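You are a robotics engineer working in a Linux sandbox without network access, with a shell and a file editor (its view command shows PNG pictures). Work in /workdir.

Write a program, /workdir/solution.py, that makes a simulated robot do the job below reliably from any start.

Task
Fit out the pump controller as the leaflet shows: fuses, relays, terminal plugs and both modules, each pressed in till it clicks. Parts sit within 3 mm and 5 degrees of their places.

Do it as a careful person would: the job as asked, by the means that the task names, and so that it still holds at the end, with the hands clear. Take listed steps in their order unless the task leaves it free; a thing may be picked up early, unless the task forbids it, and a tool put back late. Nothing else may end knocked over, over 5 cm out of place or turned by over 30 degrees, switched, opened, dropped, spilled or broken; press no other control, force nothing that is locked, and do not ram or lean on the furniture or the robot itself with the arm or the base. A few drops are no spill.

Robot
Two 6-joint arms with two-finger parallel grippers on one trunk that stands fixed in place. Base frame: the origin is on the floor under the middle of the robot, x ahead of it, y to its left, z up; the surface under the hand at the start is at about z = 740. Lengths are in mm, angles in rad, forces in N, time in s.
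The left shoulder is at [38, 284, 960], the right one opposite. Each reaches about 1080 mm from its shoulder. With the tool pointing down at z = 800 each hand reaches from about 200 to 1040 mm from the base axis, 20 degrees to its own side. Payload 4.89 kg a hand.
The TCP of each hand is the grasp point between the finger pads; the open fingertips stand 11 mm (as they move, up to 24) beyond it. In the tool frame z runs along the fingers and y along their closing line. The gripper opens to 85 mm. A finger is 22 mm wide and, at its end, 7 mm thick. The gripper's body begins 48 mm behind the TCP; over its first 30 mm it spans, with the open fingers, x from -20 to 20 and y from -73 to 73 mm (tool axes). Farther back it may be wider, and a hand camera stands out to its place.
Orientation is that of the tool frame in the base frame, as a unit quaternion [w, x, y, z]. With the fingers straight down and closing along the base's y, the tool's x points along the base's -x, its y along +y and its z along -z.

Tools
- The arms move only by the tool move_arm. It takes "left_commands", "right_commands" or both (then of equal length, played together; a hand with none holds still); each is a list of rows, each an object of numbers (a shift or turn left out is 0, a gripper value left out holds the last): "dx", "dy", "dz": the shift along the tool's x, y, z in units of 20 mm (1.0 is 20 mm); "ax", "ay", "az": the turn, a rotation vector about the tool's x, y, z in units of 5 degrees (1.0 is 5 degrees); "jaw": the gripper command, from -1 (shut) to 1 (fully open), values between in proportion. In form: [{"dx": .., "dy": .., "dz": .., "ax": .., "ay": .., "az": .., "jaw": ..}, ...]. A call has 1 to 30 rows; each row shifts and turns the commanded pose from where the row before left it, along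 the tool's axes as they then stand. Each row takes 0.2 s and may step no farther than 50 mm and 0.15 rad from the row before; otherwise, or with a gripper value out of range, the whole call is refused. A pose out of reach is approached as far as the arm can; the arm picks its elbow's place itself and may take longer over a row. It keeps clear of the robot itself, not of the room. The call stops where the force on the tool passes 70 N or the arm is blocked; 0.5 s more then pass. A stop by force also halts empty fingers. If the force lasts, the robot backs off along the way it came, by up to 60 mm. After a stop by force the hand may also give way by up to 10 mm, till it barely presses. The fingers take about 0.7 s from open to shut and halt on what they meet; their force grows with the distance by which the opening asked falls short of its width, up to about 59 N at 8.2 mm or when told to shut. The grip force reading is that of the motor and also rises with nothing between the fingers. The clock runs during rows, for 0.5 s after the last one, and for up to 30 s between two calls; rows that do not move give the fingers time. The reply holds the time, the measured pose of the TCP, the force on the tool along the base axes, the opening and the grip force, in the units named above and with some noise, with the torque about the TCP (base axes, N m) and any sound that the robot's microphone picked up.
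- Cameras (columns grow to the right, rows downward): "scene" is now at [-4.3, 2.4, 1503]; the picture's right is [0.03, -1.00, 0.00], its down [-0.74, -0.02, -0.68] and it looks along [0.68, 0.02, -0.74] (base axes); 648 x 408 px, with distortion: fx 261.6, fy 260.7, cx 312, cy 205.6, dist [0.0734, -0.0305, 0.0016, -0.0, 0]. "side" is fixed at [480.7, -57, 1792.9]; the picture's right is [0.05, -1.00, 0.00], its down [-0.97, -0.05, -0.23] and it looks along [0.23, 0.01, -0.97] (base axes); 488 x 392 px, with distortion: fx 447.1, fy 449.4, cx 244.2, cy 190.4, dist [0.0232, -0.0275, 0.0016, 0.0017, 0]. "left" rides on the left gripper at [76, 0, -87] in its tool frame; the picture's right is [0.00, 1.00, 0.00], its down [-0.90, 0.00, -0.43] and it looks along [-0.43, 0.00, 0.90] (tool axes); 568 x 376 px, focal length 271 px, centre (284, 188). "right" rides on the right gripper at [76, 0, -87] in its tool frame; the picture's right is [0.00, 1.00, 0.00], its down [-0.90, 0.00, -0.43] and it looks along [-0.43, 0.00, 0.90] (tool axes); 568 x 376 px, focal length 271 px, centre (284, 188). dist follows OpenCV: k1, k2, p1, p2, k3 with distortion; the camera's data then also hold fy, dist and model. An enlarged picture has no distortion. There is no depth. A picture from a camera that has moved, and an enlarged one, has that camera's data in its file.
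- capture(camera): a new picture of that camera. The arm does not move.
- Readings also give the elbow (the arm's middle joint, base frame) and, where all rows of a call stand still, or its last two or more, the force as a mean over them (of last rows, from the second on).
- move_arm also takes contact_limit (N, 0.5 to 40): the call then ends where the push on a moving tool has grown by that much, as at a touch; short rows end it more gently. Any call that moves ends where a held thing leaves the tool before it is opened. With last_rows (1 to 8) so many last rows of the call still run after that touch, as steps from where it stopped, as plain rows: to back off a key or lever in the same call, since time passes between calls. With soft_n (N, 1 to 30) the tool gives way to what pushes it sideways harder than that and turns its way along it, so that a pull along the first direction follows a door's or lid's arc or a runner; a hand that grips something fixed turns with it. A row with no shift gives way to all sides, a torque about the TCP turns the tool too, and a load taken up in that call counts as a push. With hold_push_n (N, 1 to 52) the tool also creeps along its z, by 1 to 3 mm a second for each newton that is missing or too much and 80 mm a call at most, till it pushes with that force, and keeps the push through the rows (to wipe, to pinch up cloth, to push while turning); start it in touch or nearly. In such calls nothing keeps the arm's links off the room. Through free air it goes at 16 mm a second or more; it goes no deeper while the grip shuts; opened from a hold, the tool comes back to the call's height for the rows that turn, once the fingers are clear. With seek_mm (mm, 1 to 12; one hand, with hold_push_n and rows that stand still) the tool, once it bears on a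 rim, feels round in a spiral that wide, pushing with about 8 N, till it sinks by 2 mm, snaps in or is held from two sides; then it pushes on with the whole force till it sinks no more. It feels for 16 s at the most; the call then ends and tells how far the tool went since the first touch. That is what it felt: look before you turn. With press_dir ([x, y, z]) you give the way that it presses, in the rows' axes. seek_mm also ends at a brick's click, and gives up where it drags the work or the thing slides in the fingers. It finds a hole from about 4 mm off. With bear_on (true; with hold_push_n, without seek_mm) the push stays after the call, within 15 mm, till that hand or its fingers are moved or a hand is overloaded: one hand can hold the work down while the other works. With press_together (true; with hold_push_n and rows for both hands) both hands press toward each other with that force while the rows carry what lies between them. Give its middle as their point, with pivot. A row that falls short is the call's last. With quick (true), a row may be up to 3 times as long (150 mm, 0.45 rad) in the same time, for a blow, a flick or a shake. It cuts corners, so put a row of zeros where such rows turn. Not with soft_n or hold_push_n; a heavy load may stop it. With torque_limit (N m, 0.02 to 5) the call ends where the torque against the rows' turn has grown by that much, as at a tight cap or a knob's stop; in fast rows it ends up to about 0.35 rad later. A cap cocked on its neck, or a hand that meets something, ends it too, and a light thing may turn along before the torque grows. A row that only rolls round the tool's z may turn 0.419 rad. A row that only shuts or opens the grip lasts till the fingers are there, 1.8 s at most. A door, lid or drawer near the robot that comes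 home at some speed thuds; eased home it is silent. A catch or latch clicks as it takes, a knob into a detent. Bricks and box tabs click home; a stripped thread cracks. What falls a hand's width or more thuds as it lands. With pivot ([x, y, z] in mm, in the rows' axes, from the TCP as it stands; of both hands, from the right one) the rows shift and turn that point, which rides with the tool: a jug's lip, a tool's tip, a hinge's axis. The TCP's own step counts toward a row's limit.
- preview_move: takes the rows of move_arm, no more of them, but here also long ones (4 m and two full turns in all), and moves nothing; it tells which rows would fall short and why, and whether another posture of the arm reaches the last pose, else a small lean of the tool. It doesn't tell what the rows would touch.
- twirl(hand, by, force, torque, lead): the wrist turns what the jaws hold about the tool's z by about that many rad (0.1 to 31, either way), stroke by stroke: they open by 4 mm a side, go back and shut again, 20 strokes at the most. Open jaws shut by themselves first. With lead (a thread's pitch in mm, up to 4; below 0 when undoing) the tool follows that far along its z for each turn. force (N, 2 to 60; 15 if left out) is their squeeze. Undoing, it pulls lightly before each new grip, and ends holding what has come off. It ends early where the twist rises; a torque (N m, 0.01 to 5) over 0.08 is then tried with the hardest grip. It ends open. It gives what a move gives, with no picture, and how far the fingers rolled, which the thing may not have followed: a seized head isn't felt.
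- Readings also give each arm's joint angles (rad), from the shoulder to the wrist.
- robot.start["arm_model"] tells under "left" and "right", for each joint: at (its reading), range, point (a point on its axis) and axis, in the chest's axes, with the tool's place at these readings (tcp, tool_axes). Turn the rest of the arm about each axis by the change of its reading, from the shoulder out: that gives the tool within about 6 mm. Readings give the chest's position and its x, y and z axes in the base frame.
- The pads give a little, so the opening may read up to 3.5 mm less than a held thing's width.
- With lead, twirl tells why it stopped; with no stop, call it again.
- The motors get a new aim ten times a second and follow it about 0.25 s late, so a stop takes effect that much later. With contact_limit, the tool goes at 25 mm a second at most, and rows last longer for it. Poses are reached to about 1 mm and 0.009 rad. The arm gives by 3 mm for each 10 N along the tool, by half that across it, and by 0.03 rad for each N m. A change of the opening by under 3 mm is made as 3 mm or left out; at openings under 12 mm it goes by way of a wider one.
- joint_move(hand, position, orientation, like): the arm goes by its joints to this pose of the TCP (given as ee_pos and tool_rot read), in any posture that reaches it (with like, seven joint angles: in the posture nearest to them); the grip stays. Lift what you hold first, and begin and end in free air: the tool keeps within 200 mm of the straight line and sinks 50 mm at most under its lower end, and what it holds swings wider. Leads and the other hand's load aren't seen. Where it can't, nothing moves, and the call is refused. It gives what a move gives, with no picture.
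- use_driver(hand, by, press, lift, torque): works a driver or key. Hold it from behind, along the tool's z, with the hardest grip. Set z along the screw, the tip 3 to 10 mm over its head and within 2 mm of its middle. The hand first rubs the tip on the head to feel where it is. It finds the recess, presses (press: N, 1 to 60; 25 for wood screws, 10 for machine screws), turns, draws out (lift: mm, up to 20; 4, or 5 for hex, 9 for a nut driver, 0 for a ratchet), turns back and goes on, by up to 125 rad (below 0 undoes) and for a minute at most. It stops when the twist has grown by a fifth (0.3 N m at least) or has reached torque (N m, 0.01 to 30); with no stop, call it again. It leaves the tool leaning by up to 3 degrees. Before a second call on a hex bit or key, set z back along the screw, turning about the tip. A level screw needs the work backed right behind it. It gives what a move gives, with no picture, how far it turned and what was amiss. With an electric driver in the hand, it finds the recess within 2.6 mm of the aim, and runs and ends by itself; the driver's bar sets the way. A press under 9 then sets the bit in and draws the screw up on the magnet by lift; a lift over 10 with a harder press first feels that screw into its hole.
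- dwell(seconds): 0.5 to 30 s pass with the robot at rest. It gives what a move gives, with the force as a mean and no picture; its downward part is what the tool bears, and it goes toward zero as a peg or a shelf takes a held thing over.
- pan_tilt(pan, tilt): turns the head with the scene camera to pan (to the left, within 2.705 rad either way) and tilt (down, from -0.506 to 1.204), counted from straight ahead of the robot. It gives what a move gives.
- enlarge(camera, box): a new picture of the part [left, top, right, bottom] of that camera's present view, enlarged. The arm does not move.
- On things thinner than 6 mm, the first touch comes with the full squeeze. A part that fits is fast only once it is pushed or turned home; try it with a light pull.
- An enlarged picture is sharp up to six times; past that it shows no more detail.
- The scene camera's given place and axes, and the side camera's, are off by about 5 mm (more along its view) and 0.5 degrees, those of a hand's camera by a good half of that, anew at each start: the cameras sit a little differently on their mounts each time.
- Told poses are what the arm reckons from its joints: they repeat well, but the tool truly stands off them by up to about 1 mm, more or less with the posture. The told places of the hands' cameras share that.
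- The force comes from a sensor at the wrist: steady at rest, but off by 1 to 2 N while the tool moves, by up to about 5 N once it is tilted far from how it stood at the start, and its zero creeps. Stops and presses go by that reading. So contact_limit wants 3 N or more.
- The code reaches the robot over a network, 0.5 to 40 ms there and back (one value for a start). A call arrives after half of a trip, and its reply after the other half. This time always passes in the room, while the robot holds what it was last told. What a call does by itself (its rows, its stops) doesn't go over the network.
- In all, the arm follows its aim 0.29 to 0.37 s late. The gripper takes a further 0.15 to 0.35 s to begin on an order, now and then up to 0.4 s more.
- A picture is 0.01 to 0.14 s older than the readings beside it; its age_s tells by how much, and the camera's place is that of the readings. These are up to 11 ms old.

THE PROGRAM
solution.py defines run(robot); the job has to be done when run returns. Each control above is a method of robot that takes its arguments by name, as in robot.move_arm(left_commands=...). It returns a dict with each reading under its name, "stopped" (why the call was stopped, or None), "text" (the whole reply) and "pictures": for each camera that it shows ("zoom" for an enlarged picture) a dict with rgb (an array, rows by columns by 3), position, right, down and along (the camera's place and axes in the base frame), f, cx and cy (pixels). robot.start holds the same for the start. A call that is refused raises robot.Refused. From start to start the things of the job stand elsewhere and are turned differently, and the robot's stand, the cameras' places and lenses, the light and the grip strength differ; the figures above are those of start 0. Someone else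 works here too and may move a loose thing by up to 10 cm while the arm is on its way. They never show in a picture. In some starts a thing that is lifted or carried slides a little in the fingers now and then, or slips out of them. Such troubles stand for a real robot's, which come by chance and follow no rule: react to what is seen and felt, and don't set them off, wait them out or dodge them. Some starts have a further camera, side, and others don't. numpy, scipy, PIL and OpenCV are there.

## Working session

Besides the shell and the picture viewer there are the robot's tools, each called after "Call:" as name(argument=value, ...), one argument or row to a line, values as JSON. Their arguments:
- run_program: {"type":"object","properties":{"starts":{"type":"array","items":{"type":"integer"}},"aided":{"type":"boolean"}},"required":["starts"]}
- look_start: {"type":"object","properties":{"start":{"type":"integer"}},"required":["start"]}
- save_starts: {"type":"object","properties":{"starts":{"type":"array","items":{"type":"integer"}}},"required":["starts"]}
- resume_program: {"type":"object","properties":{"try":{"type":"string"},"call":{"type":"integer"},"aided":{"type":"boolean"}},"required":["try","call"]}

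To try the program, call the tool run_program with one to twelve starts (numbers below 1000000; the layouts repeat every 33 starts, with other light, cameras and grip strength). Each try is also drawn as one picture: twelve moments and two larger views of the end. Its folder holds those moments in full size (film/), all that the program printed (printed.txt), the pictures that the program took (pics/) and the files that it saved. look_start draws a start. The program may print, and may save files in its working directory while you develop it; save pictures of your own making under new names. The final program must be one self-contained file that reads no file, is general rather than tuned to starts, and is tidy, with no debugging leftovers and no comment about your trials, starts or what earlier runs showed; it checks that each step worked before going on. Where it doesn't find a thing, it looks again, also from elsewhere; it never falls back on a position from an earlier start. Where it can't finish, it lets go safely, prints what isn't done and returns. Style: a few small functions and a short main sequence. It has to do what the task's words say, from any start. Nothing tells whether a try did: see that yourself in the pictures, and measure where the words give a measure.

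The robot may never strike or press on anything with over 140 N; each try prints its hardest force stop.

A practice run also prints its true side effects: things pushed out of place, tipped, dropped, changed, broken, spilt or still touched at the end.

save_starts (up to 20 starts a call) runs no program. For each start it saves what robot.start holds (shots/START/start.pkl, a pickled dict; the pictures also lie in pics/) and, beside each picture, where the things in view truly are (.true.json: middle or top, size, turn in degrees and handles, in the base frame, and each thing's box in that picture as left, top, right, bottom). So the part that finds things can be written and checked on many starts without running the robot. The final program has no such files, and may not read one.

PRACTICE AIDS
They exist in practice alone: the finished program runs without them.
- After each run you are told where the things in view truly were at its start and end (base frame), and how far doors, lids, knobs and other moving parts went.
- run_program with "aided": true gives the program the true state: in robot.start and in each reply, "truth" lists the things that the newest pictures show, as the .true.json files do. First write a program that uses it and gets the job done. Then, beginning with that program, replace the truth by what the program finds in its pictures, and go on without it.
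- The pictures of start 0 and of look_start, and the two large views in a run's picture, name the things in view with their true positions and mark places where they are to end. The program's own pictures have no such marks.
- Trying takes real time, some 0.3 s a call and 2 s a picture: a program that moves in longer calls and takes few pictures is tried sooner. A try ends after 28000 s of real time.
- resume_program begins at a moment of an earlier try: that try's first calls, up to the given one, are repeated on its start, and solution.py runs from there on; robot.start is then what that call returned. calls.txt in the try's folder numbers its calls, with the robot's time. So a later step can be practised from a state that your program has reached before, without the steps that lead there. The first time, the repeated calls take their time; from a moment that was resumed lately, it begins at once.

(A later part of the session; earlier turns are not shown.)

View /tmp/m.png

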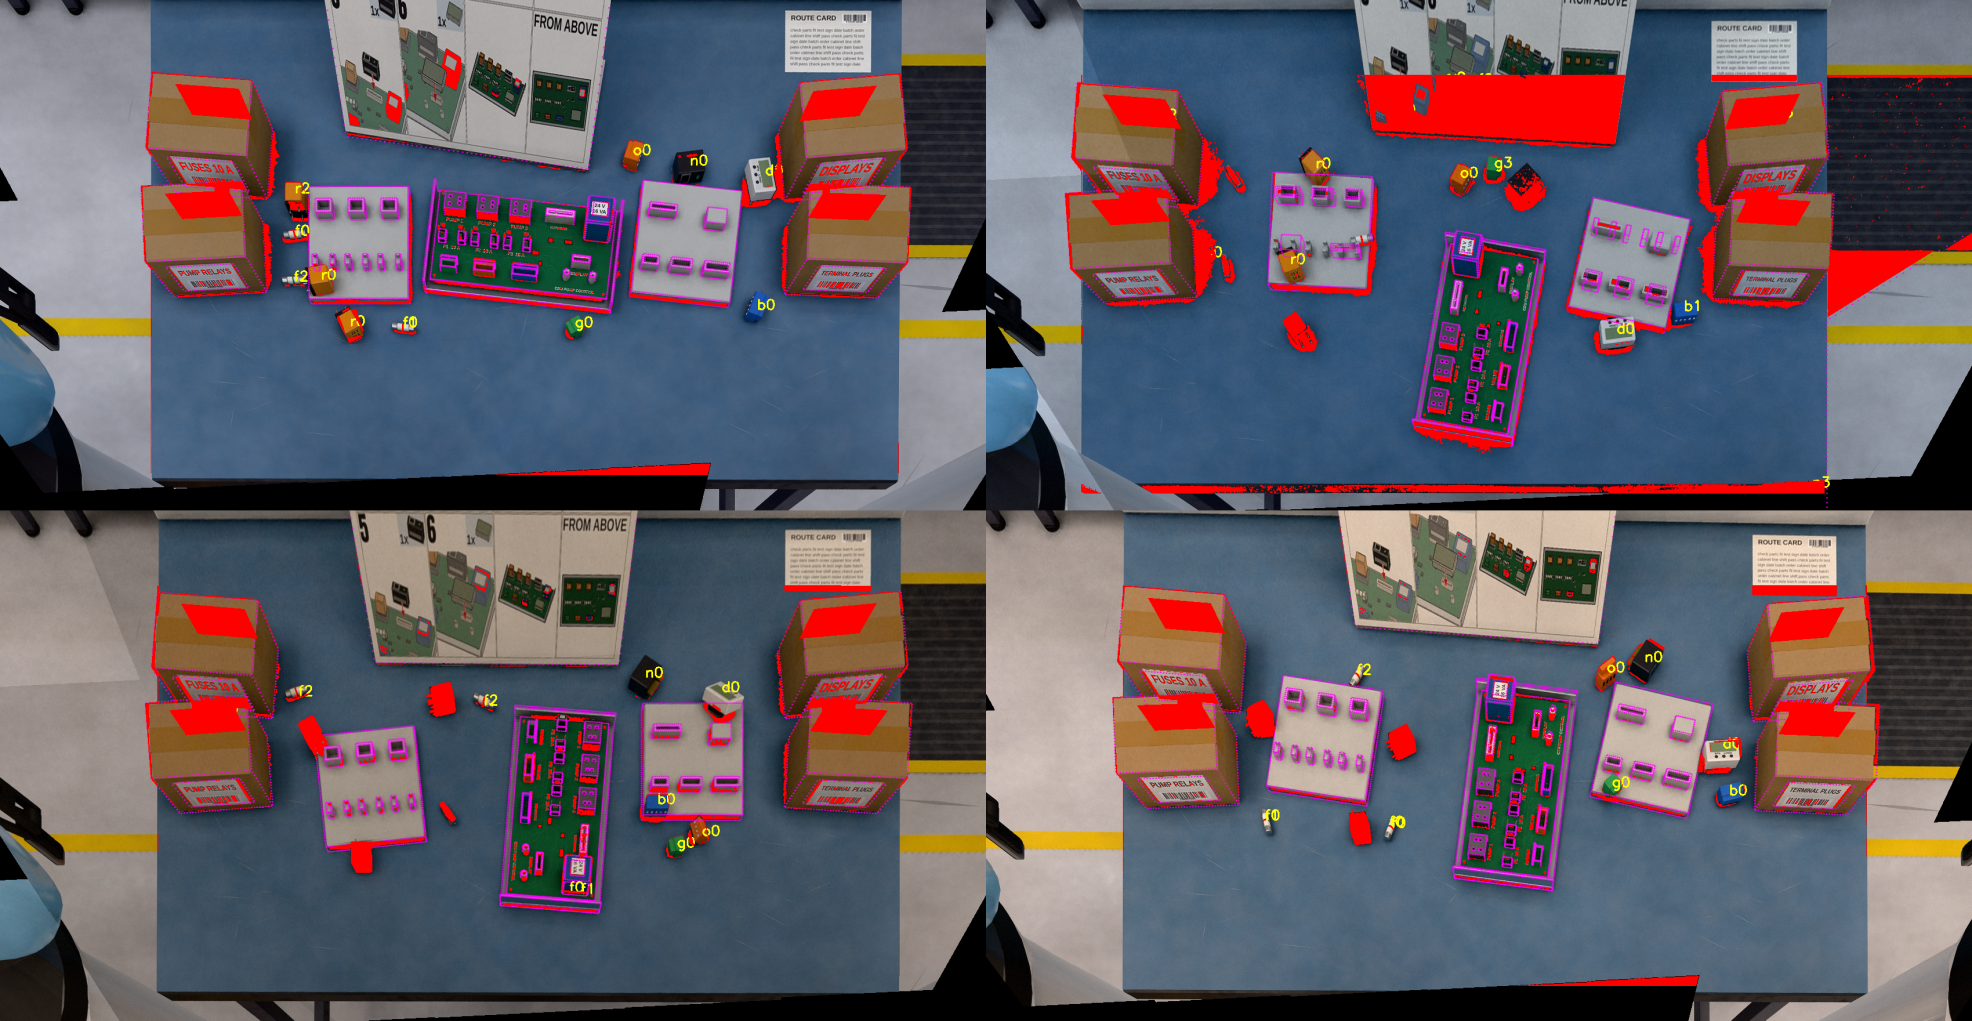

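```bash
cd /workdir && ls . src dev tools && wc -l src/*.py && cat src/1_geometry.py src/2_models.py
```

```text
.:
dev
pics
runs
shots
solution.py
src
start0
tools

dev:
ba.pkl
ba.py
base.py
cal.py
collect.py
colours.py
dims.json
dims.py
dims_ctrl.json
dims_disp.json
dims_fuse.json
dims_net.json
dims_plug.json
dims_relay.json
e1.py
e2.py
e3.py
fake.py
label.py
lib.py
lib0.py
tover.py

src:
1_geometry.py
2_models.py
3_vision.py
4_arms.py
5_bench.py

tools:
build.sh
mont.py
sh.py
truth.py
  183 src/1_geometry.py
  120 src/2_models.py
  243 src/3_vision.py
  124 src/4_arms.py
   28 src/5_bench.py
  698 total
"""Fits out the pump controller: fuses, relays, terminal plugs, network module, display.

Things are found by fitting solid models to pictures. A part is picked up as it lies, passed from
hand to hand until one holds it by its top, lined up with its socket by sight and pressed home.
Lengths are in mm, angles in rad; a pose is a 4 x 4 matrix, and most helpers take stacks of them.
"""
from functools import cached_property, lru_cache
from itertools import product

import cv2
import numpy as np
from scipy.optimize import least_squares
from scipy.spatial import ConvexHull
from scipy.spatial.transform import Rotation

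X, Y, Z = np.eye(3)
TABLE_Z = 740.0
RANDOM = np.random.default_rng(0)
inv, norm = np.linalg.inv, np.linalg.norm


class Setback(Exception):
    """A step did not work out."""


# ---------------------------------------------------------------- geometry

def pose(place=(0, 0, 0), axes=np.eye(3)):
    place, axes = np.asarray(place, float), np.asarray(axes, float)
    out = np.zeros(np.broadcast_shapes(place.shape[:-1], axes.shape[:-2]) + (4, 4))
    out[..., :3, :3], out[..., :3, 3], out[..., 3, 3] = axes, place, 1
    return out


def turn(vector):
    return pose(axes=Rotation.from_rotvec(vector).as_matrix())


def turn_vector(frame):
    return Rotation.from_matrix(frame[..., :3, :3]).as_rotvec()


def swing(start, end):
    """The smallest turn vector that takes one direction to another."""
    axis = np.cross(start, end)
    return unit(axis) * np.arctan2(norm(axis), start @ end)


def unit(vector):
    return vector / (norm(vector, axis=-1, keepdims=True) + 1e-12)


def carry(frame, points):
    """Points under one frame, or one point under many frames."""
    return np.asarray(points) @ np.swapaxes(frame[..., :3, :3], -1, -2) + frame[..., :3, 3]


def nudged(frame, step, pivot):
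    """The frame turned by step[:3] about its own point pivot and shifted by step[3:]."""
    out = turn(step[..., :3]) @ frame
    out[..., :3, 3] += carry(frame, pivot) - carry(out, pivot) + step[..., 3:]
    return out


def apart(first, second, lever):
    """How far two poses lie apart, with their turn counted at that lever."""
    change = first - second
    return norm(change[..., :3, 3], axis=-1) + lever * norm(change[..., :3, :3], axis=(-2, -1)) / np.sqrt(2)


def sphere_points(count):
    index = np.arange(count) + 0.5
    z, angle = 1 - 2 * index / count, np.pi * (1 + 5 ** 0.5) * index
    return np.c_[np.sqrt(1 - z * z) * np.cos(angle), np.sqrt(1 - z * z) * np.sin(angle), z]


FACES = turn(np.array([0 * X, 2 * X, X, -X, Y, -Y]) * np.pi / 2)


def span(middle, width):
    return middle - width / 2, middle + width / 2


def block(x, y, z, bevel=0.0):
    """Corners of a box. Each side is a range, or a width about zero."""
    ranges = np.array([span(0, side) if np.isscalar(side) else side for side in (x, y, z)], float)
    signs = np.array(list(product((-1, 1), repeat=3)))
    cuts = (1 - np.eye(3)) * bevel if bevel else [0]
    return np.vstack([ranges.mean(1) + signs * (np.ptp(ranges, axis=1) / 2 - cut) for cut in cuts])


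def lathe(x, y, *rings, sides=16):
    """Corners of an upright round body from its rings (radius, height)."""
    angle = np.arange(sides) * 2 * np.pi / sides
    return np.vstack([np.c_[x + r * np.cos(angle), y + r * np.sin(angle), np.full(sides, z)] for r, z in rings])


def bounds(*corner_sets):
    """The boxes (lowest and highest corner) round sets of corners."""
    return np.array([[corners.min(0), corners.max(0)] for corners in corner_sets])


def gap(boxes, other_boxes, frames):
    """The least room between two sets of boxes, for each pose of the second in the first's frame."""
    frames = np.reshape(frames, (-1, 4, 4)).astype(np.float32)
    if len(frames) > 500:
        return np.concatenate([gap(boxes, other_boxes, frames[i:i + 500]) for i in range(0, len(frames), 500)])
    theirs = np.swapaxes(frames[:, :3, :3], 1, 2)
    ours = np.broadcast_to(np.eye(3), theirs.shape)
    crossed = np.cross(ours[:, :, None], theirs[:, None]).reshape(-1, 9, 3) + 1e-4 * X
    axes = unit(np.concatenate([ours, theirs, crossed], 1))

    def shadows(some, directions):
        return np.float32(directions @ some.mean(1).T), np.float32(abs(directions) @ np.ptp(some, axis=1).T / 2)

    middle, half = shadows(boxes, axes)
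    other_middle, other_half = shadows(other_boxes, axes @ frames[:, :3, :3])
    other_middle += axes @ frames[:, :3, 3:]
    room = abs(middle[..., None] - other_middle[:, :, None]) - half[..., None] - other_half[:, :, None]
    return room.max(1).min((1, 2), initial=np.inf)


class Shape:
    """A rigid thing made of convex solids (colour, corners), sampled about every pitch mm."""

    SIGHTS = np.float32(sphere_points(300))

    def __init__(self, solids, pitch=3.0, boxes=None, telltale=None):
        self.solids, self.pitch, self.colours = solids, pitch, sorted({colour for colour, _ in solids})
        self.telltale = telltale or [solids[0][0]]
        self.extent = bounds(np.vstack([corners for _, corners in solids]))
        self.boxes = self.extent if boxes is None else bounds(*boxes)
        self.middle, self.radius = self.extent[0].mean(0), norm(np.ptp(self.extent[0], axis=0)) / 2
        self.hulls = [ConvexHull(corners) for _, corners in solids]
        planes = [np.unique(hull.equations.round(5), axis=0) for hull in self.hulls]
        self.planes, self.first_plane = np.float32(np.vstack(planes)), np.cumsum([0] + [*map(len, planes[:-1])])

    def hides(self, points, eye):
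        """Which of the points this shape hides from the eye; both in its own frame."""
        height = np.float32(points) @ self.planes[:, :3].T + self.planes[:, 3] + 0.01
        climb = np.float32(eye - points) @ self.planes[:, :3].T + 1e-6
        crossing = -height / climb
        enter = np.maximum.reduceat(np.where(climb < 0, crossing, 0), self.first_plane, axis=1)
        leave = np.minimum.reduceat(np.where(climb > 0, crossing, 1), self.first_plane, axis=1)
        return (np.maximum(enter, 0) < leave).any(1)

    @cached_property
    def edges(self):
        """Samples of the edges: place, direction and the normals of the two faces that meet."""
        samples = []
        for hull in self.hulls:
            normals, owed = hull.equations[:, :3], 0.5
            for face, side in product(range(len(normals)), range(3)):
                other = hull.neighbors[face, side]
                if other > face and normals[face] @ normals[other] < 0.9999:
                    a, b = hull.points[np.delete(hull.simplices[face], side)]
                    count, owed = divmod(owed + norm(b - a) * 2.5 / self.pitch, 1)
                    samples += [(a + (b - a) * (i + 0.5) / count, unit(b - a), normals[face], normals[other])
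                                for i in range(int(count)) if norm(b - a) > 0.3]
        return np.swapaxes(samples, 0, 1)

    @cached_property
    def skin(self):
        """Samples of the surface: place, colour and the area that each shows along each of SIGHTS."""
        points, colours, areas = [], [], []
        for (colour, _), hull in zip(self.solids, self.hulls):
            a, b, c = np.swapaxes(hull.points[hull.simplices], 0, 1)
            total = np.cumsum(norm(np.cross(b - a, c - a), axis=1) / 2)
            index = np.arange(max(16, int(total[-1] / self.pitch ** 2))) + 0.5
            face = np.searchsorted(total, index / len(index) * total[-1])
            share = np.outer(index, (0.75488, 0.56984)) % 1
            share = np.where(share.sum(1, keepdims=True) > 1, 1 - share, share)
            points.append(a[face] + share[:, :1] * (b - a)[face] + share[:, 1:] * (c - a)[face])
            areas.append(hull.equations[face, :3] * total[-1] / len(index))
            colours += [self.colours.index(colour)] * len(index)
        points, areas = np.vstack(points), np.vstack(areas)
        shown = np.float32(np.maximum(self.SIGHTS @ areas.T, 0))
        for row, sight in zip(shown, self.SIGHTS):
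            row[row > 0] *= ~self.hides(points[row > 0], sight * 5000)
        seen = shown.any(0)
        return np.float32(points[seen]), np.array(colours)[seen], shown[:, seen]



# ---------------------------------------------------------------- models

def tongue(x, y, length, taper):
    """Corners of a tapered tongue that hangs below z = 0."""
    root = block(x, y, (taper - length, 0))
    return np.vstack([root, (root - np.sign(root - root.mean(0)) * taper) * (X + Y) - length * Z])


def peg(x, y, radius, length):
    return lathe(x, y, (radius, 0), (radius, radius / 2 - length), (0.7 * radius, -length), sides=12)


def socket(colour, x, y, size, heights, *holes):
    """A block about (x, y) with dark holes (x, y, width, depth) in its top."""
    top = heights[1] + 0.03
    return [(colour, block(span(x, size[0]), span(y, size[1]), heights))] + [
        ("hole", block(span(x + a, width), span(y + b, depth), (top - 1, top))) for a, b, width, depth in holes]


def fuse():
    def rod(*rings):
        return lathe(0, 0, *rings, sides=24)[:, ::-1]
    caps = [("steel", rod((5.08, side * 9.3), (5.08, side * 18.2), (4.3, side * 19))) for side in (-1, 1)]
    return Shape([("green", rod((5, -1.33), (5, 1.33))), ("white", rod((4.93, -9.3), (4.93, 9.3))), *caps], 1.6)


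def relay():
    cover, base = block(27.6, 21.6, (5, 36), 1.5), block(28, 22, (0, 5), 0.5)
    pins = [peg(x, y, 1.3, 8) for x, y in RELAY_PINS]
    return Shape([("amber", cover), ("black", base)] + [("steel", pin) for pin in pins],
                 boxes=[np.vstack([cover, base]), np.vstack(pins)])


def plug(colour, poles):
    body, nose = block(POLE * poles, 16.5, (0, 16.45), 1), tongue(POLE * poles - 2, (-3.05, 6.2), 8.5, 0.75)
    solids = [(colour, body), (colour, nose)]
    for x in (np.arange(poles) - (poles - 1) / 2) * POLE:
        solids += [("steel", lathe(x, -0.9, (2.4, 16.45), (1.95, 17.35), sides=8)),
                   ("black", block(span(x, 4.6), (-8.35, -7), (4.25, 10.5)))]
    return Shape(solids, 2.6, [body, nose])


def network_module():
    body, tabs = block(46, 18, (0, 36), 1.2), [tongue(x, 1.65, 8, 0.4) for x in ((-19, -9), (-5, 19))]
    marks = [("white", block((-17.1, -0.9), 14.1, (35, 36.4))), ("black", block((-15, -3), 10.2, (35, 36.5))),
             ("green", block((10.9, 15.1), 4.2, (35, 36.55))), ("white", block(36.3, (-9.1, -8), (12, 22)))]
    return Shape([("black", body)] + [("gold", tab) for tab in tabs] + marks, boxes=[body, np.vstack(tabs)])


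def display_module():
    body, connector = block(56.1, 38.1, (0, 14.3), 1.5), tongue(24, (9.55, 14.45), 8.4, 1.1)
    pegs = [peg(x, -12, 1.8, 9.9) for x in (-22, 22)]
    face = [("screen", block(44.6, (-4.1, 13.9), (13, 14.5)))]
    face += [("black", lathe(x, -12.7, (2.9, 13), (2.9, 14.5))) for x in (-12.7, 0, 12.7)]
    return Shape([("white", body), ("black", connector)] + [("white", one) for one in pegs] + face,
                 boxes=[body, connector, *pegs], telltale=["screen", "white", "black"])


def controller():
    solids = [("green", block(300, 150, (13.5, 15.1))), ("steel", block(320, 170, (0, 5.5)))]
    solids += [("steel", block(span(x, 3), 170, (0, 22.5))) for x in (-158.5, 158.5)]
    for x in BAYS:
        solids += socket("slate", x, 48, (34, 28), (15, 27.1), *[(a, b, 5.3, 5.3) for a, b in RELAY_PINS])
        solids += [("black", block(span(x + a, 12.1), span(-4, 16), (15, 22.1), 0.6)) for a in (-16.5, 16.5)]
    for colour, poles, x in HEADERS:
        width = POLE * poles
        solids += socket(colour, x, -54, (width + 4.1, 13.2), (15, 24.6), (0, 0, width + 0.75, 10.8))
        solids += [(colour, block(span(x, width + 4.1), (-47.4, -45.3), (15, 28.7), 0.4))]
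    solids += socket("white", 56.8, 48, (48.1, 12.1), (15, 26.1), (-14, 0, 12.8, 4.3), (7, 0, 26.7, 4.3))
    solids += socket("white", 100, -24, (30.1, 11.1), (15, 26.1), (0, 0, 27.3, 7.75))
    for x in (78, 122):
        solids += [("white", lathe(x, -48, (5.15, 15), (5.15, 26.1))), ("hole", lathe(x, -48, (3.45, 25), (3.45, 26.13)))]
    solids += [("blue", block((100, 144), (18, 62), (14, 44.9), 2)), ("white", block(span(122, 25.2), span(40, 22.4), (44, 45)))]
    clips = [block(span(x + a, 12), span(-4, 15), (15, 31.4)) for x in BAYS for a in (-17, 17)]
    return Shape(solids, 7, [corners for colour, corners in solids if colour not in ("hole", "black")] + clips)


def parts_board(nests, stands):
    solids = [("white", block(170, 190, (0, 10)))]
    for x, y, width, depth in nests:
        solids += socket("white", x, y, (width, depth), (10, 22), (0, 0, width - 6.4, depth - 6.4))
    solids += [("white", block(span(x, width), span(y, depth), (10, 22))) for x, y, width, depth in stands]
    return Shape(solids, 8, [corners for colour, corners in solids if colour != "hole"])


def fingertip(opening):
    """How far the fingertips stand beyond the TCP."""
    return np.sqrt(57 ** 2 - (opening / 2 - 6) ** 2) - 33


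def hand_boxes(narrow, wide):
    """The room that a hand takes, in its tool frame, at all openings from narrow to wide."""
    inner, outer, front, back = narrow / 2, wide / 2, fingertip(max(narrow, 12)), fingertip(wide)
    finger = [block(22, (inner, outer + 7), (back - 38, front)), block(16, (inner, outer + 13), (back - 40, front - 4.5)),
              block(28, (inner, outer + 31), (back - 62, front - 39)),
              block(36, (inner * 2 / 3, outer * 2 / 3 + 45), (back - 68, front - 56))]
    return bounds(*finger, *[corners * (1, -1, 1) for corners in finger], block(40, 124 + wide / 3.85, (-100, -44)),
                  block(84, 84, (-290, -100)), block((-56, -30), 36, (-121, -84)), block((36, 99), 28, (-128, -83)))


POLE = 7.62
BAYS = (-120, -65, -10)
RELAY_PINS = ((-8, 6), (-8, -6), (8, 3.5), (8, -3.5))
HEADERS = (("green", 3, -120), ("orange", 4, -60), ("blue", 5, 8))
FUSE, RELAY, NETWORK, DISPLAY, CONTROLLER = fuse(), relay(), network_module(), display_module(), controller()
PARTS_BOARDS = (
    parts_board([(x, 50, 27, 23) for x in (-55, 0, 55)], [(x + a, -40, 8, 17) for x in (-55, 0, 55) for a in (-15, 15)]),
    parts_board([(-59.2, -50, 27.3, 16), (-7.2, -50, 35, 16), (52.3, -50, 42.5, 16), (-47.7, 40, 46, 12)], [(42.5, 35, 33, 25)]))
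CARTON = Shape([("carton", block(160, 120, (0, 60)))] + [("white", block(110, span(y, 1), (10, 50))) for y in (-60, 60)], 12)
LEAFLET, LEAFLET_LEAN = Shape([("print", block((-6, 0), 420, (0, 320)))], 20), 0.62
WRIST = bounds(block((-170, 70), 110, 110), block((-155, -45), (-210, 0), 110))

# The leaflet's steps: each part's name, shape and seat on the controller.
STEPS = ([("fuse", FUSE, (x, -4, 27.1)) for x in BAYS],
         [("relay", RELAY, (x, 48, 27.1)) for x in BAYS],
         [(colour + " plug", plug(colour, poles), (x, -55.55, 24.6)) for colour, poles, x in HEADERS],
         [("network module", NETWORK, (56.8, 48, 26.1))],
         [("display module", DISPLAY, (100, -36, 26.1))])
```

```bash
cd /workdir && cat src/3_vision.py src/4_arms.py src/5_bench.py
```

```text
# ---------------------------------------------------------------- vision

# The lowest and the highest hue, saturation and value of each colour.
COLOURS = {
    "table": ((192, 0.17, 0.1), (232, 0.68, 1)), "blue": ((204, 0.52, 0.15), (235, 1, 1)),
    "green": ((110, 0.22, 0.1), (175, 1, 1)), "screen": ((60, 0.13, 0.2), (135, 0.6, 1)),
    "orange": ((8, 0.5, 0.18), (28, 1, 1)), "amber": ((20, 0.45, 0.18), (40, 1, 1)),
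    "gold": ((35, 0.4, 0.12), (58, 1, 1)), "carton": ((20, 0.25, 0.1), (48, 1, 1)),
    "white": ((0, 0, 0.26), (360, 0.21, 1)), "steel": ((0, 0, 0.1), (360, 0.6, 1)),
    "slate": ((0, 0, 0), (360, 0.4, 0.55)), "hole": ((0, 0, 0), (360, 1, 0.42)),
    "black": ((0, 0, 0), (360, 1, 0.27)),
}


def camera_frame(picture):
    axes = np.column_stack([picture["right"], picture["down"], picture["along"]])
    return pose(picture["position"], Rotation.from_matrix(axes).as_matrix())


def lens_matrix(picture):
    return np.array([[picture["f"], 0, picture["cx"] - 0.5], [0, picture["f"], picture["cy"] - 0.5], [0, 0, 1]])


class View:
    """A picture, its camera's frame, and the scenery (shape, frame) that is known to be there."""

    def __init__(self, picture, frame, scenery=()):
        self.rgb, self.frame, self.eye, self.scenery = picture["rgb"], frame, frame[:3, 3], scenery
        self.focal, self.matrix = picture["f"], lens_matrix(picture) @ inv(frame)[:3]
        self.size, self.blurred = np.array(self.rgb.shape[1::-1]), {}

    def project(self, points):
        """Pixels of points in the room, and how many pixels a millimetre covers there."""
        rays = carry(self.matrix, points)
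        depth = np.maximum(rays[..., 2:], 1)
        return rays[..., :2] / depth, self.focal / depth

    def ground(self, rows, columns, height):
        """The points at that height over the table that these pixels show."""
        rays = np.c_[columns, rows, np.ones(len(rows))] @ inv(self.matrix[:, :3]).T
        return self.eye + rays * (TABLE_Z + height - self.eye[2]) / rays[:, 2:]

    def sees(self, points):
        pixels = self.project(points)[0]
        clear = ((pixels > 3) & (pixels < self.size - 4)).all(1)
        for shape, frame in self.scenery:
            aside = norm(np.cross(unit(points - self.eye), carry(frame, shape.middle) - self.eye), axis=1)
            behind = clear & (aside < shape.radius)
            clear[behind] = ~shape.hides(carry(inv(frame), points[behind]), carry(inv(frame), self.eye))
        return clear

    @cached_property
    def masks(self):
        hsv = cv2.cvtColor(cv2.GaussianBlur(np.float32(self.rgb) / 256, (0, 0), 0.7), cv2.COLOR_RGB2HSV)
        masks = {colour: cv2.inRange(hsv, *limits) > 0 for colour, limits in COLOURS.items()}
        return {**masks, "print": ~masks["table"]}

    @cached_property
    def explained(self):
        """The pixels that lie off the table, or look like the scenery there."""
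        solids = [(carry(frame, corners), 1 << list(self.masks).index(colour))
                  for shape, frame in self.scenery for colour, corners in shape.solids]
        codes = np.zeros(self.rgb.shape[:2], np.uint16)
        for corners, code in sorted(solids, key=lambda solid: solid[0][:, 2].min()):
            pixels, scale = self.project(corners)
            ahead = pixels[scale[:, 0] < self.focal / 20]
            if len(ahead):
                cv2.fillConvexPoly(codes, cv2.convexHull(np.int32(ahead.round())), code)
        alike = [mask & (cv2.dilate(codes & 1 << i, np.ones((7, 7))) > 0) for i, mask in enumerate(self.masks.values())]
        return np.any([codes == 0, *alike], axis=0)

    def evidence(self, colours, blur):
        """For each colour a map: 1 where it shows and is not explained, 0 where it is, -1 elsewhere."""
        maps = [np.where(self.masks[colour], ~self.explained, np.float32(-1)) for colour in colours]
        return np.array([np.pad(cv2.blur(one, (int(blur) * 2 + 1,) * 2)[1:-1, 1:-1], 1) for one in maps])

    def edges_near(self, pixels, strides):
        """How many strides away the nearest clear edge lies from each pixel, and how much it counts."""
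        blur = 0.7 * 1.3 ** max(0, round(np.log(np.median(norm(strides, axis=1)) / 0.78) / np.log(1.3)))
        if blur not in self.blurred:
            self.blurred[blur] = cv2.GaussianBlur(np.float32(self.rgb), (0, 0), blur)
        steps = np.arange(-10, 11)
        line = cv2.remap(self.blurred[blur], np.float32(pixels[:, None] + steps[:, None] * strides[:, None]), None,
                         cv2.INTER_CUBIC, borderMode=cv2.BORDER_REPLICATE)
        slope = norm(line[:, 2:] - line[:, :-2], axis=2) / (line.mean((1, 2))[:, None] + 40)
        before, here, after = slope[:, :-2], slope[:, 1:-1], slope[:, 2:]
        offset = steps[2:-2] + 0.5 * (after - before) / np.maximum(2 * here - before - after, 1e-6)
        merit = ((here >= before) & (here > after)) * here ** 2 / (here ** 2 + 0.01) * np.exp(-(offset / 4.5) ** 2)
        best = np.arange(len(pixels)), merit.argmax(1)
        return np.clip(offset[best], -9, 9), merit[best]


def visible_edges(shape, frame, view):
    """The edge samples that the view should show, with a weight that favours outlines over creases."""
    points, directions, left, right = shape.edges
    eye = carry(inv(frame), view.eye)
    facing = np.array([((eye - points) * normal).sum(1) > 0 for normal in (left, right)])
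    outline = facing[0] != facing[1]
    keep = outline | facing[0] & ((left * right).sum(1) < 0.8)
    keep[keep] = view.sees(carry(frame, points[keep]))
    keep[keep] = ~shape.hides(points[keep], eye)
    return points[keep], directions[keep], np.where(outline, 1, 0.5)[keep]


def edge_errors(view, points, directions, stride):
    """For edge samples in the room: across which direction, and how far, the picture's edges lie off."""
    pixels, scale = view.project(points)
    along = unit(view.project(points + 0.1 * directions)[0] - pixels)
    across = unit(np.cross(points - view.eye, directions))
    normal = np.c_[-along[:, 1], along[:, 0]]
    gain = ((view.project(points + 0.1 * across)[0] - pixels) * normal).sum(1) * 10
    length = np.maximum(stride * scale, 0.5)
    offset, merit = view.edges_near(pixels, normal * length)
    return across, offset * length[:, 0] / gain, merit


def snap(shape, frame, views, strides=(0.35, 0.18, 0.09), play=0.4, upright=False):
    """Refines a pose until the shape's edges lie on those in the pictures.

    Each view may be off by about play. Returns the pose, the share of the edges that the pictures
    bear out, and the pose as the last view sees it."""
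    shifts, support = np.zeros((len(views), 3)), 0.0
    stiffness = np.r_[np.full(3, 0.02 * shape.radius ** 2), np.full(3, 0.02), np.repeat(np.ones(len(views)) * 0.3 / np.square(play), 3)]
    stiffness[[0, 1, 5]] += 1e12 * upright
    for stride in strides:
        samples = [visible_edges(shape, frame, view) for view in views]
        for _ in range(4):
            matrix, pull, found = np.diag(stiffness), -stiffness * np.r_[np.zeros(6), shifts.ravel()], 0
            for i, (view, (points, directions, weight)) in enumerate(zip(views, samples)):
                if len(points) < 5:
                    continue
                points = carry(frame, points)
                across, error, merit = edge_errors(view, points + shifts[i], directions @ frame[:3, :3].T, stride)
                rows = np.c_[np.cross(points - carry(frame, shape.middle), across), across,
                             np.kron(np.eye(len(views))[i], across)]
                matrix += rows.T @ (rows * (merit * weight)[:, None])
                pull += rows.T @ (error * merit * weight)
                found += merit @ weight
            step = np.linalg.solve(matrix, pull)
            frame, shifts = nudged(frame, step[:6], shape.middle), shifts + step[6:].reshape(-1, 3)
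            support = found / (sum(weight.sum() for *_, weight in samples) + 5)
    return frame, support, pose(shifts[-1]) @ frame


def colour_scores(shape, frames, view, maps):
    """For each pose, the evidence under the shape's outline, as a solid angle."""
    points, colours, shown = shape.skin
    rays = np.float32(view.matrix @ frames)
    rays = rays[..., :3] @ points.T + rays[..., 3:]
    columns, rows = (np.clip(rays[:, i] / rays[:, 2] + 0.5, 0, view.size[i] - 1).astype(int) for i in (0, 1))
    sights = ((view.eye - carry(frames, shape.middle))[:, None] @ frames[:, :3, :3])[:, 0]
    areas = shown[(sights @ Shape.SIGHTS.T).argmax(1)]
    return (maps[colours, rows, columns] * areas).sum(1) / (sights ** 2).sum(1)


def fittest(shape, frames, scores, count, spacing):
    """The indices of the best poses, no two of them within the spacing."""
    centred, left, chosen = frames @ pose(shape.middle), np.argsort(-scores), []
    while len(left) and len(chosen) < count:
        chosen.append(left[0])
        left = left[apart(centred[left], centred[left[0]], shape.radius) > spacing]
    return chosen


def search(shape, frames, views, upright=False, count=10):
    """Lets a crowd of poses climb toward the shape's colours in the views; returns the best and their scores."""
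    centre = np.median(carry(frames, shape.middle), axis=0)
    ranges = [norm(view.eye - centre) for view in views]
    free = np.array((0, 0, 1, 1, 1, 0) if upright else [1] * 6) / np.repeat((shape.radius, 1.5), 3)
    whole = shape.skin[2].sum(1).mean() * len(views)

    def rate(poses):
        return sum(colour_scores(shape, poses, *sight) * far ** 2 for *sight, far in zip(views, maps, ranges)) / whole

    for share, crowd, rounds in ((0.16, 30 * count, 12), (0.08, 8 * count, 30), (0.03, 3 * count, 50)):
        stride = share * shape.radius
        maps = [view.evidence(shape.colours, 0.6 * stride * view.project(centre)[1][0]) for view in views]
        frames = frames[fittest(shape, frames, rate(frames), crowd, 0.3 * shape.radius)]
        scores = rate(frames)
        for _ in range(rounds):
            steps = RANDOM.normal(size=(len(frames), 6)) * RANDOM.exponential(stride, (len(frames), 1)) * free
            trials = nudged(frames, steps, shape.middle)
            rated = rate(trials)
            frames[rated > scores], scores = trials[rated > scores], np.maximum(rated, scores)
    best = fittest(shape, frames, scores, count, 0.5 * shape.radius)
    return frames[best], scores[best]


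def likeness(shape, frame, views):
    """The share of the shape's visible surface that has the right colour in the views."""
    points, colours, shown = shape.skin
    right = whole = 0
    for view in views:
        areas = shown[(Shape.SIGHTS @ (carry(inv(frame), view.eye) - shape.middle)).argmax()]
        seen = view.sees(carry(frame, points))
        columns, rows = view.project(carry(frame, points[seen]))[0].round().astype(int).T
        right += areas[seen] @ np.array([view.masks[colour] for colour in shape.colours])[colours[seen], rows, columns]
        whole += areas[seen].sum()
    return right / (whole + 10)


def spins(count):
    return turn(np.outer(RANDOM.uniform(0, 2 * np.pi, count), Z))


def find_fixture(shape, view):
    """The pose of a large thing that stands on the table, or None."""
    rows, columns = np.nonzero(view.masks[shape.telltale[0]] & ~view.explained)
    if len(rows) < 1000:
        return None
    picks, turns = RANDOM.integers(len(rows), size=3000), spins(3000) @ turn(Y * LEAFLET_LEAN * (shape is LEAFLET))
    places = view.ground(rows[picks], columns[picks], 20) - carry(turns, shape.middle) * RANDOM.random((3000, 1))
    frames, scores = search(shape, pose(places * (X + Y) + TABLE_Z * Z) @ turns, [view], upright=True, count=16)
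    fits = [(*snap(shape, frame, [view], (2, 1, 0.5), 0.01, upright=True)[:2], score)
            for frame, score in zip(frames, scores) if score > max(0.25, 0.5 * scores[0])]
    frame, support, _ = max(fits, key=lambda fit: fit[1] + 0.3 * fit[2], default=(None, 0, 0))
    return frame if support > 0.3 else None


def traces(shape, view, count=4):
    """Points where the view shows most of a part's telltale colours that nothing known accounts for."""
    mask = sum(view.masks[colour] * weight for colour, weight in zip(shape.telltale, (1, 0.4, 0.4))) * ~view.explained
    size = shape.radius * view.focal / (view.eye[2] - TABLE_Z)
    heat, peaks = cv2.GaussianBlur(cv2.erode(np.float32(mask), np.ones((2, 2))), (0, 0), size / 4), []
    while len(peaks) < count and heat.max() > 0.005:
        column, row = cv2.minMaxLoc(heat)[3]
        cv2.circle(heat, (column, row), int(size), 0, -1)
        peaks.append(view.ground([row], [column], 0.5 * shape.radius)[0])
    return peaks


def find_part(shape, views, point):
    """The poses of a part near a point that the views bear out, each with its merit, the best first."""
    count = 2500
    tumbles = turn(RANDOM.normal(size=(count, 3)) * RANDOM.choice((0, 0.4), (count, 1))) @ RANDOM.choice(FACES, count)
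    frames, scores = search(shape, pose(RANDOM.normal(point, 7, (count, 3))) @ spins(count) @ tumbles @ pose(-shape.middle), views)
    return rank(shape, frames[scores > max(0.01, 0.6 * scores[0])], views)


def rank(shape, frames, views):
    fits = [snap(shape, frame, views, (0.5, 0.25, 0.12))[:2] for frame in frames]
    return sorted([(frame, support * likeness(shape, frame, views) ** 2) for frame, support in fits], key=lambda fit: -fit[1])

# ---------------------------------------------------------------- arms

DOWN = np.diag([-1.0, 1, -1])


class Arm:
    """One arm with its hand and its hand camera."""

    def __init__(self, robot, side, bench):
        self.robot, self.side, self.bench, self.sign = robot, side, bench, 1 if side == "right" else -1
        self.held, self.grip, self.clicks = None, None, 0
        self.read(robot.start)
        self.lens = robot.start["pictures"][side]
        self.mount, self.mount_error = inv(self.tool) @ camera_frame(self.lens), np.eye(4)
        self.rest = pose((430, -600 * self.sign, 1000), DOWN)

    def read(self, reply):
        w, *xyz = reply[self.side + "_tool_rot"]
        self.tool = pose(reply[self.side + "_ee_pos"], Rotation.from_quat([*xyz, w]).as_matrix())
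        self.force, self.opening = np.array(reply[self.side + "_contact_force"]), reply[self.side + "_opening"]
        self.clicks += "click" in reply["text"]

    def posture(self, tools):
        """For poses of the tool: the reach to spare, the last joint's angle and the frame of the wrist."""
        along = tools[..., :3, 2]
        centre = tools[..., :3, 3] - 242 * along
        spoke = centre - (60, -420 * self.sign, 960)
        heading = np.arctan2(spoke[..., 1], spoke[..., 0])
        heading -= self.sign * np.arcsin(134 / np.maximum(norm(spoke[..., :2], axis=-1), 134))
        across = np.stack([-np.sin(heading), np.cos(heading), 0 * heading], -1)
        link = unit(np.cross(along, across))
        stretch = norm(spoke - 100 * link - 134 * self.sign * across, axis=-1)
        roll = np.arctan2((link * tools[..., :3, 1]).sum(-1), -(link * tools[..., :3, 0]).sum(-1))
        spare = np.minimum.reduce([815 - stretch, stretch - 260, (3.03 - abs(roll)) * 150])
        return spare, roll, pose(centre, np.stack([link, self.sign * across, np.cross(link, across)], -1))

    def room(self, tools, hand=None, without=None):
        """The room round the hand, what it holds and the wrist at each pose; below zero out of reach."""
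        spare, _, wrists = self.posture(tools)
        hand = hand_boxes(self.opening, self.opening) if hand is None else hand
        room = np.where(spare > 0, np.inf, -99)
        load = [(self.held.shape.boxes, tools @ self.grip)] if self.held else []
        for boxes, frames in [(WRIST, wrists), (hand, tools), *load]:
            live = room > -5
            room[live] = np.minimum(room[live], self.bench.room(boxes, frames[live], without or self.held))
        return room

    def line(self, start, goal, stride=42):
        """The poses of the rows from start to goal, with the last joint turning evenly."""
        lean, rolls = swing(start[:3, 2], goal[:3, 2]), self.posture(np.array([start, goal]))[1]
        count = int(norm(goal[:3, 3] - start[:3, 3]) / stride) + 1
        while True:
            share = np.linspace(0, 1, count + 1)
            tools = nudged(start, np.outer(share, np.r_[lean, goal[:3, 3] - start[:3, 3]]), (0, 0, 0))
            tools = tools @ turn(np.outer(np.interp(share, (0, 1), rolls) - self.posture(tools)[1], Z))
            widest = norm(turn_vector(inv(tools[:-1]) @ tools[1:]), axis=1).max()
            if widest < 0.145:
                return tools[1:]
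            count = int(count * widest / 0.145) + 1

    def follow(self, tools, **options):
        """Runs through the poses and comes to rest. Returns why it stopped short, if it did."""
        steps = inv(np.array([self.tool, *tools[:-1]])) @ tools
        numbers = np.c_[steps[:, :3, 3] / 20, np.degrees(turn_vector(steps)) / 5].tolist()
        return self.send([dict(zip(("dx", "dy", "dz", "ax", "ay", "az"), row)) for row in numbers] + [{"dx": 0}], **options)

    def send(self, rows, **options):
        for first in range(0, len(rows), 30):
            reply = self.robot.move_arm(**{self.side + "_commands": rows[first:first + 30]}, **options)
            self.read(reply)
            if reply["stopped"]:
                break
        return reply["stopped"]

    def shift(self, offset, stride=15, **options):
        return self.follow(self.line(self.tool, pose(offset) @ self.tool, stride), **options)

    def settle(self, goal, slack=0.5):
        """Makes up for what the last move fell short of the goal."""
        for _ in range(3):
            if apart(self.tool, goal, 60) > slack:
                self.follow(self.line(self.tool, goal, 15))

    def travel(self, goal):
        """Goes to a pose in free air, over whatever stands in the way."""
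        ends = np.array([self.tool, goal])
        for level, inward in product((0, 850, 880, 920, 970, 1030), (0, 50)):
            stops = pose(np.outer(np.maximum(level - ends[:, 2, 3], 0), Z) - inward * X) @ ends
            legs = [self.line(a, b) for a, b in zip([ends[0], *stops], [*stops, goal]) if apart(a, b, 60) > 0.01]
            way, crossing = np.concatenate([ends, *legs]), self.line(*stops, 15)
            room = self.room(way)
            wanted = min(18, max(room[:2].min() - 1, apart(*ends, 60) / 3))
            if room.min() >= min(room[:2].min() - 2, 5) and self.room(crossing).min() >= wanted:
                break
        else:
            raise Setback("there is no clear way")
        if legs and (self.follow(way[2:]) or apart(self.tool, goal, 60) > 30):
            raise Setback("the arm did not get there")

    def open_to(self, opening):
        self.send([{"jaw": float(np.clip(opening / 42.5 - 1, -1, 1))}] + [{"dx": 0}])

    def camera(self, tools):
        return tools @ self.mount @ self.mount_error

    def picture(self, point, radius):
        """An enlarged picture of what lies round a point, and the camera's frame."""
        whole = View(self.lens, self.camera(self.tool))
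        middle, scale = whole.project(point)
        half = whole.size * np.clip(radius * scale / whole.size[1], 1 / 12, 1 / 2)
        middle = np.clip(middle, half, whole.size - half)
        box = np.r_[middle - half, middle + half].round(1).tolist()
        picture = self.robot.enlarge(camera=self.side, box=box)["pictures"]["zoom"]
        self.tool = camera_frame(picture) @ inv(self.mount)
        return picture, self.camera(self.tool)

    def lookouts(self, point, distance):
        """Poses of the tool that show a point from about that distance, clear of the fingers."""
        leans = [np.zeros(3)] + [tilt * np.array([np.cos(a), np.sin(a), 0]) for tilt in (0.3, 0.6) for a in np.arange(8) * np.pi / 4]
        turns = (turn(np.array(leans))[:, None] @ turn(np.outer(np.arange(12), Z * np.pi / 6)) @ pose(axes=DOWN)).reshape(-1, 4, 4)
        aims = carry(self.camera(np.eye(4)), np.outer((distance, 1.35 * distance), unit(Z - 0.12 * Y)))
        return np.concatenate([pose(point - carry(turns, aim)) @ turns for aim in aims])


# ---------------------------------------------------------------- bench

class Thing:
    def __init__(self, name, shape, frame=None):
        self.name, self.shape, self.frame = name, shape, frame

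    @property
    def middle(self):
        return carry(self.frame, self.shape.middle)


class Bench:
    def __init__(self):
        self.things = [Thing("table", TABLE, np.eye(4))]

    def known(self, without=None):
        return [thing for thing in self.things if thing.frame is not None and thing is not without]

    def room(self, boxes, frames, without=None, ample=30.0):
        """The room, up to ample, between boxes at each of the frames and the things on the bench."""
        room, reach = np.full(len(frames), ample), norm(abs(boxes).max((0, 1))) + ample
        for thing in self.known(without):
            local, (low, high) = inv(thing.frame) @ frames, thing.shape.extent[0]
            near = (norm(local[:, :3, 3] - np.clip(local[:, :3, 3], low, high), axis=1) < reach) & (room > -10)
            near[near] = gap(thing.shape.extent, boxes, local[near]) < room[near]
            room[near] = np.minimum(room[near], gap(thing.shape.boxes, boxes, local[near]))
        return room
```

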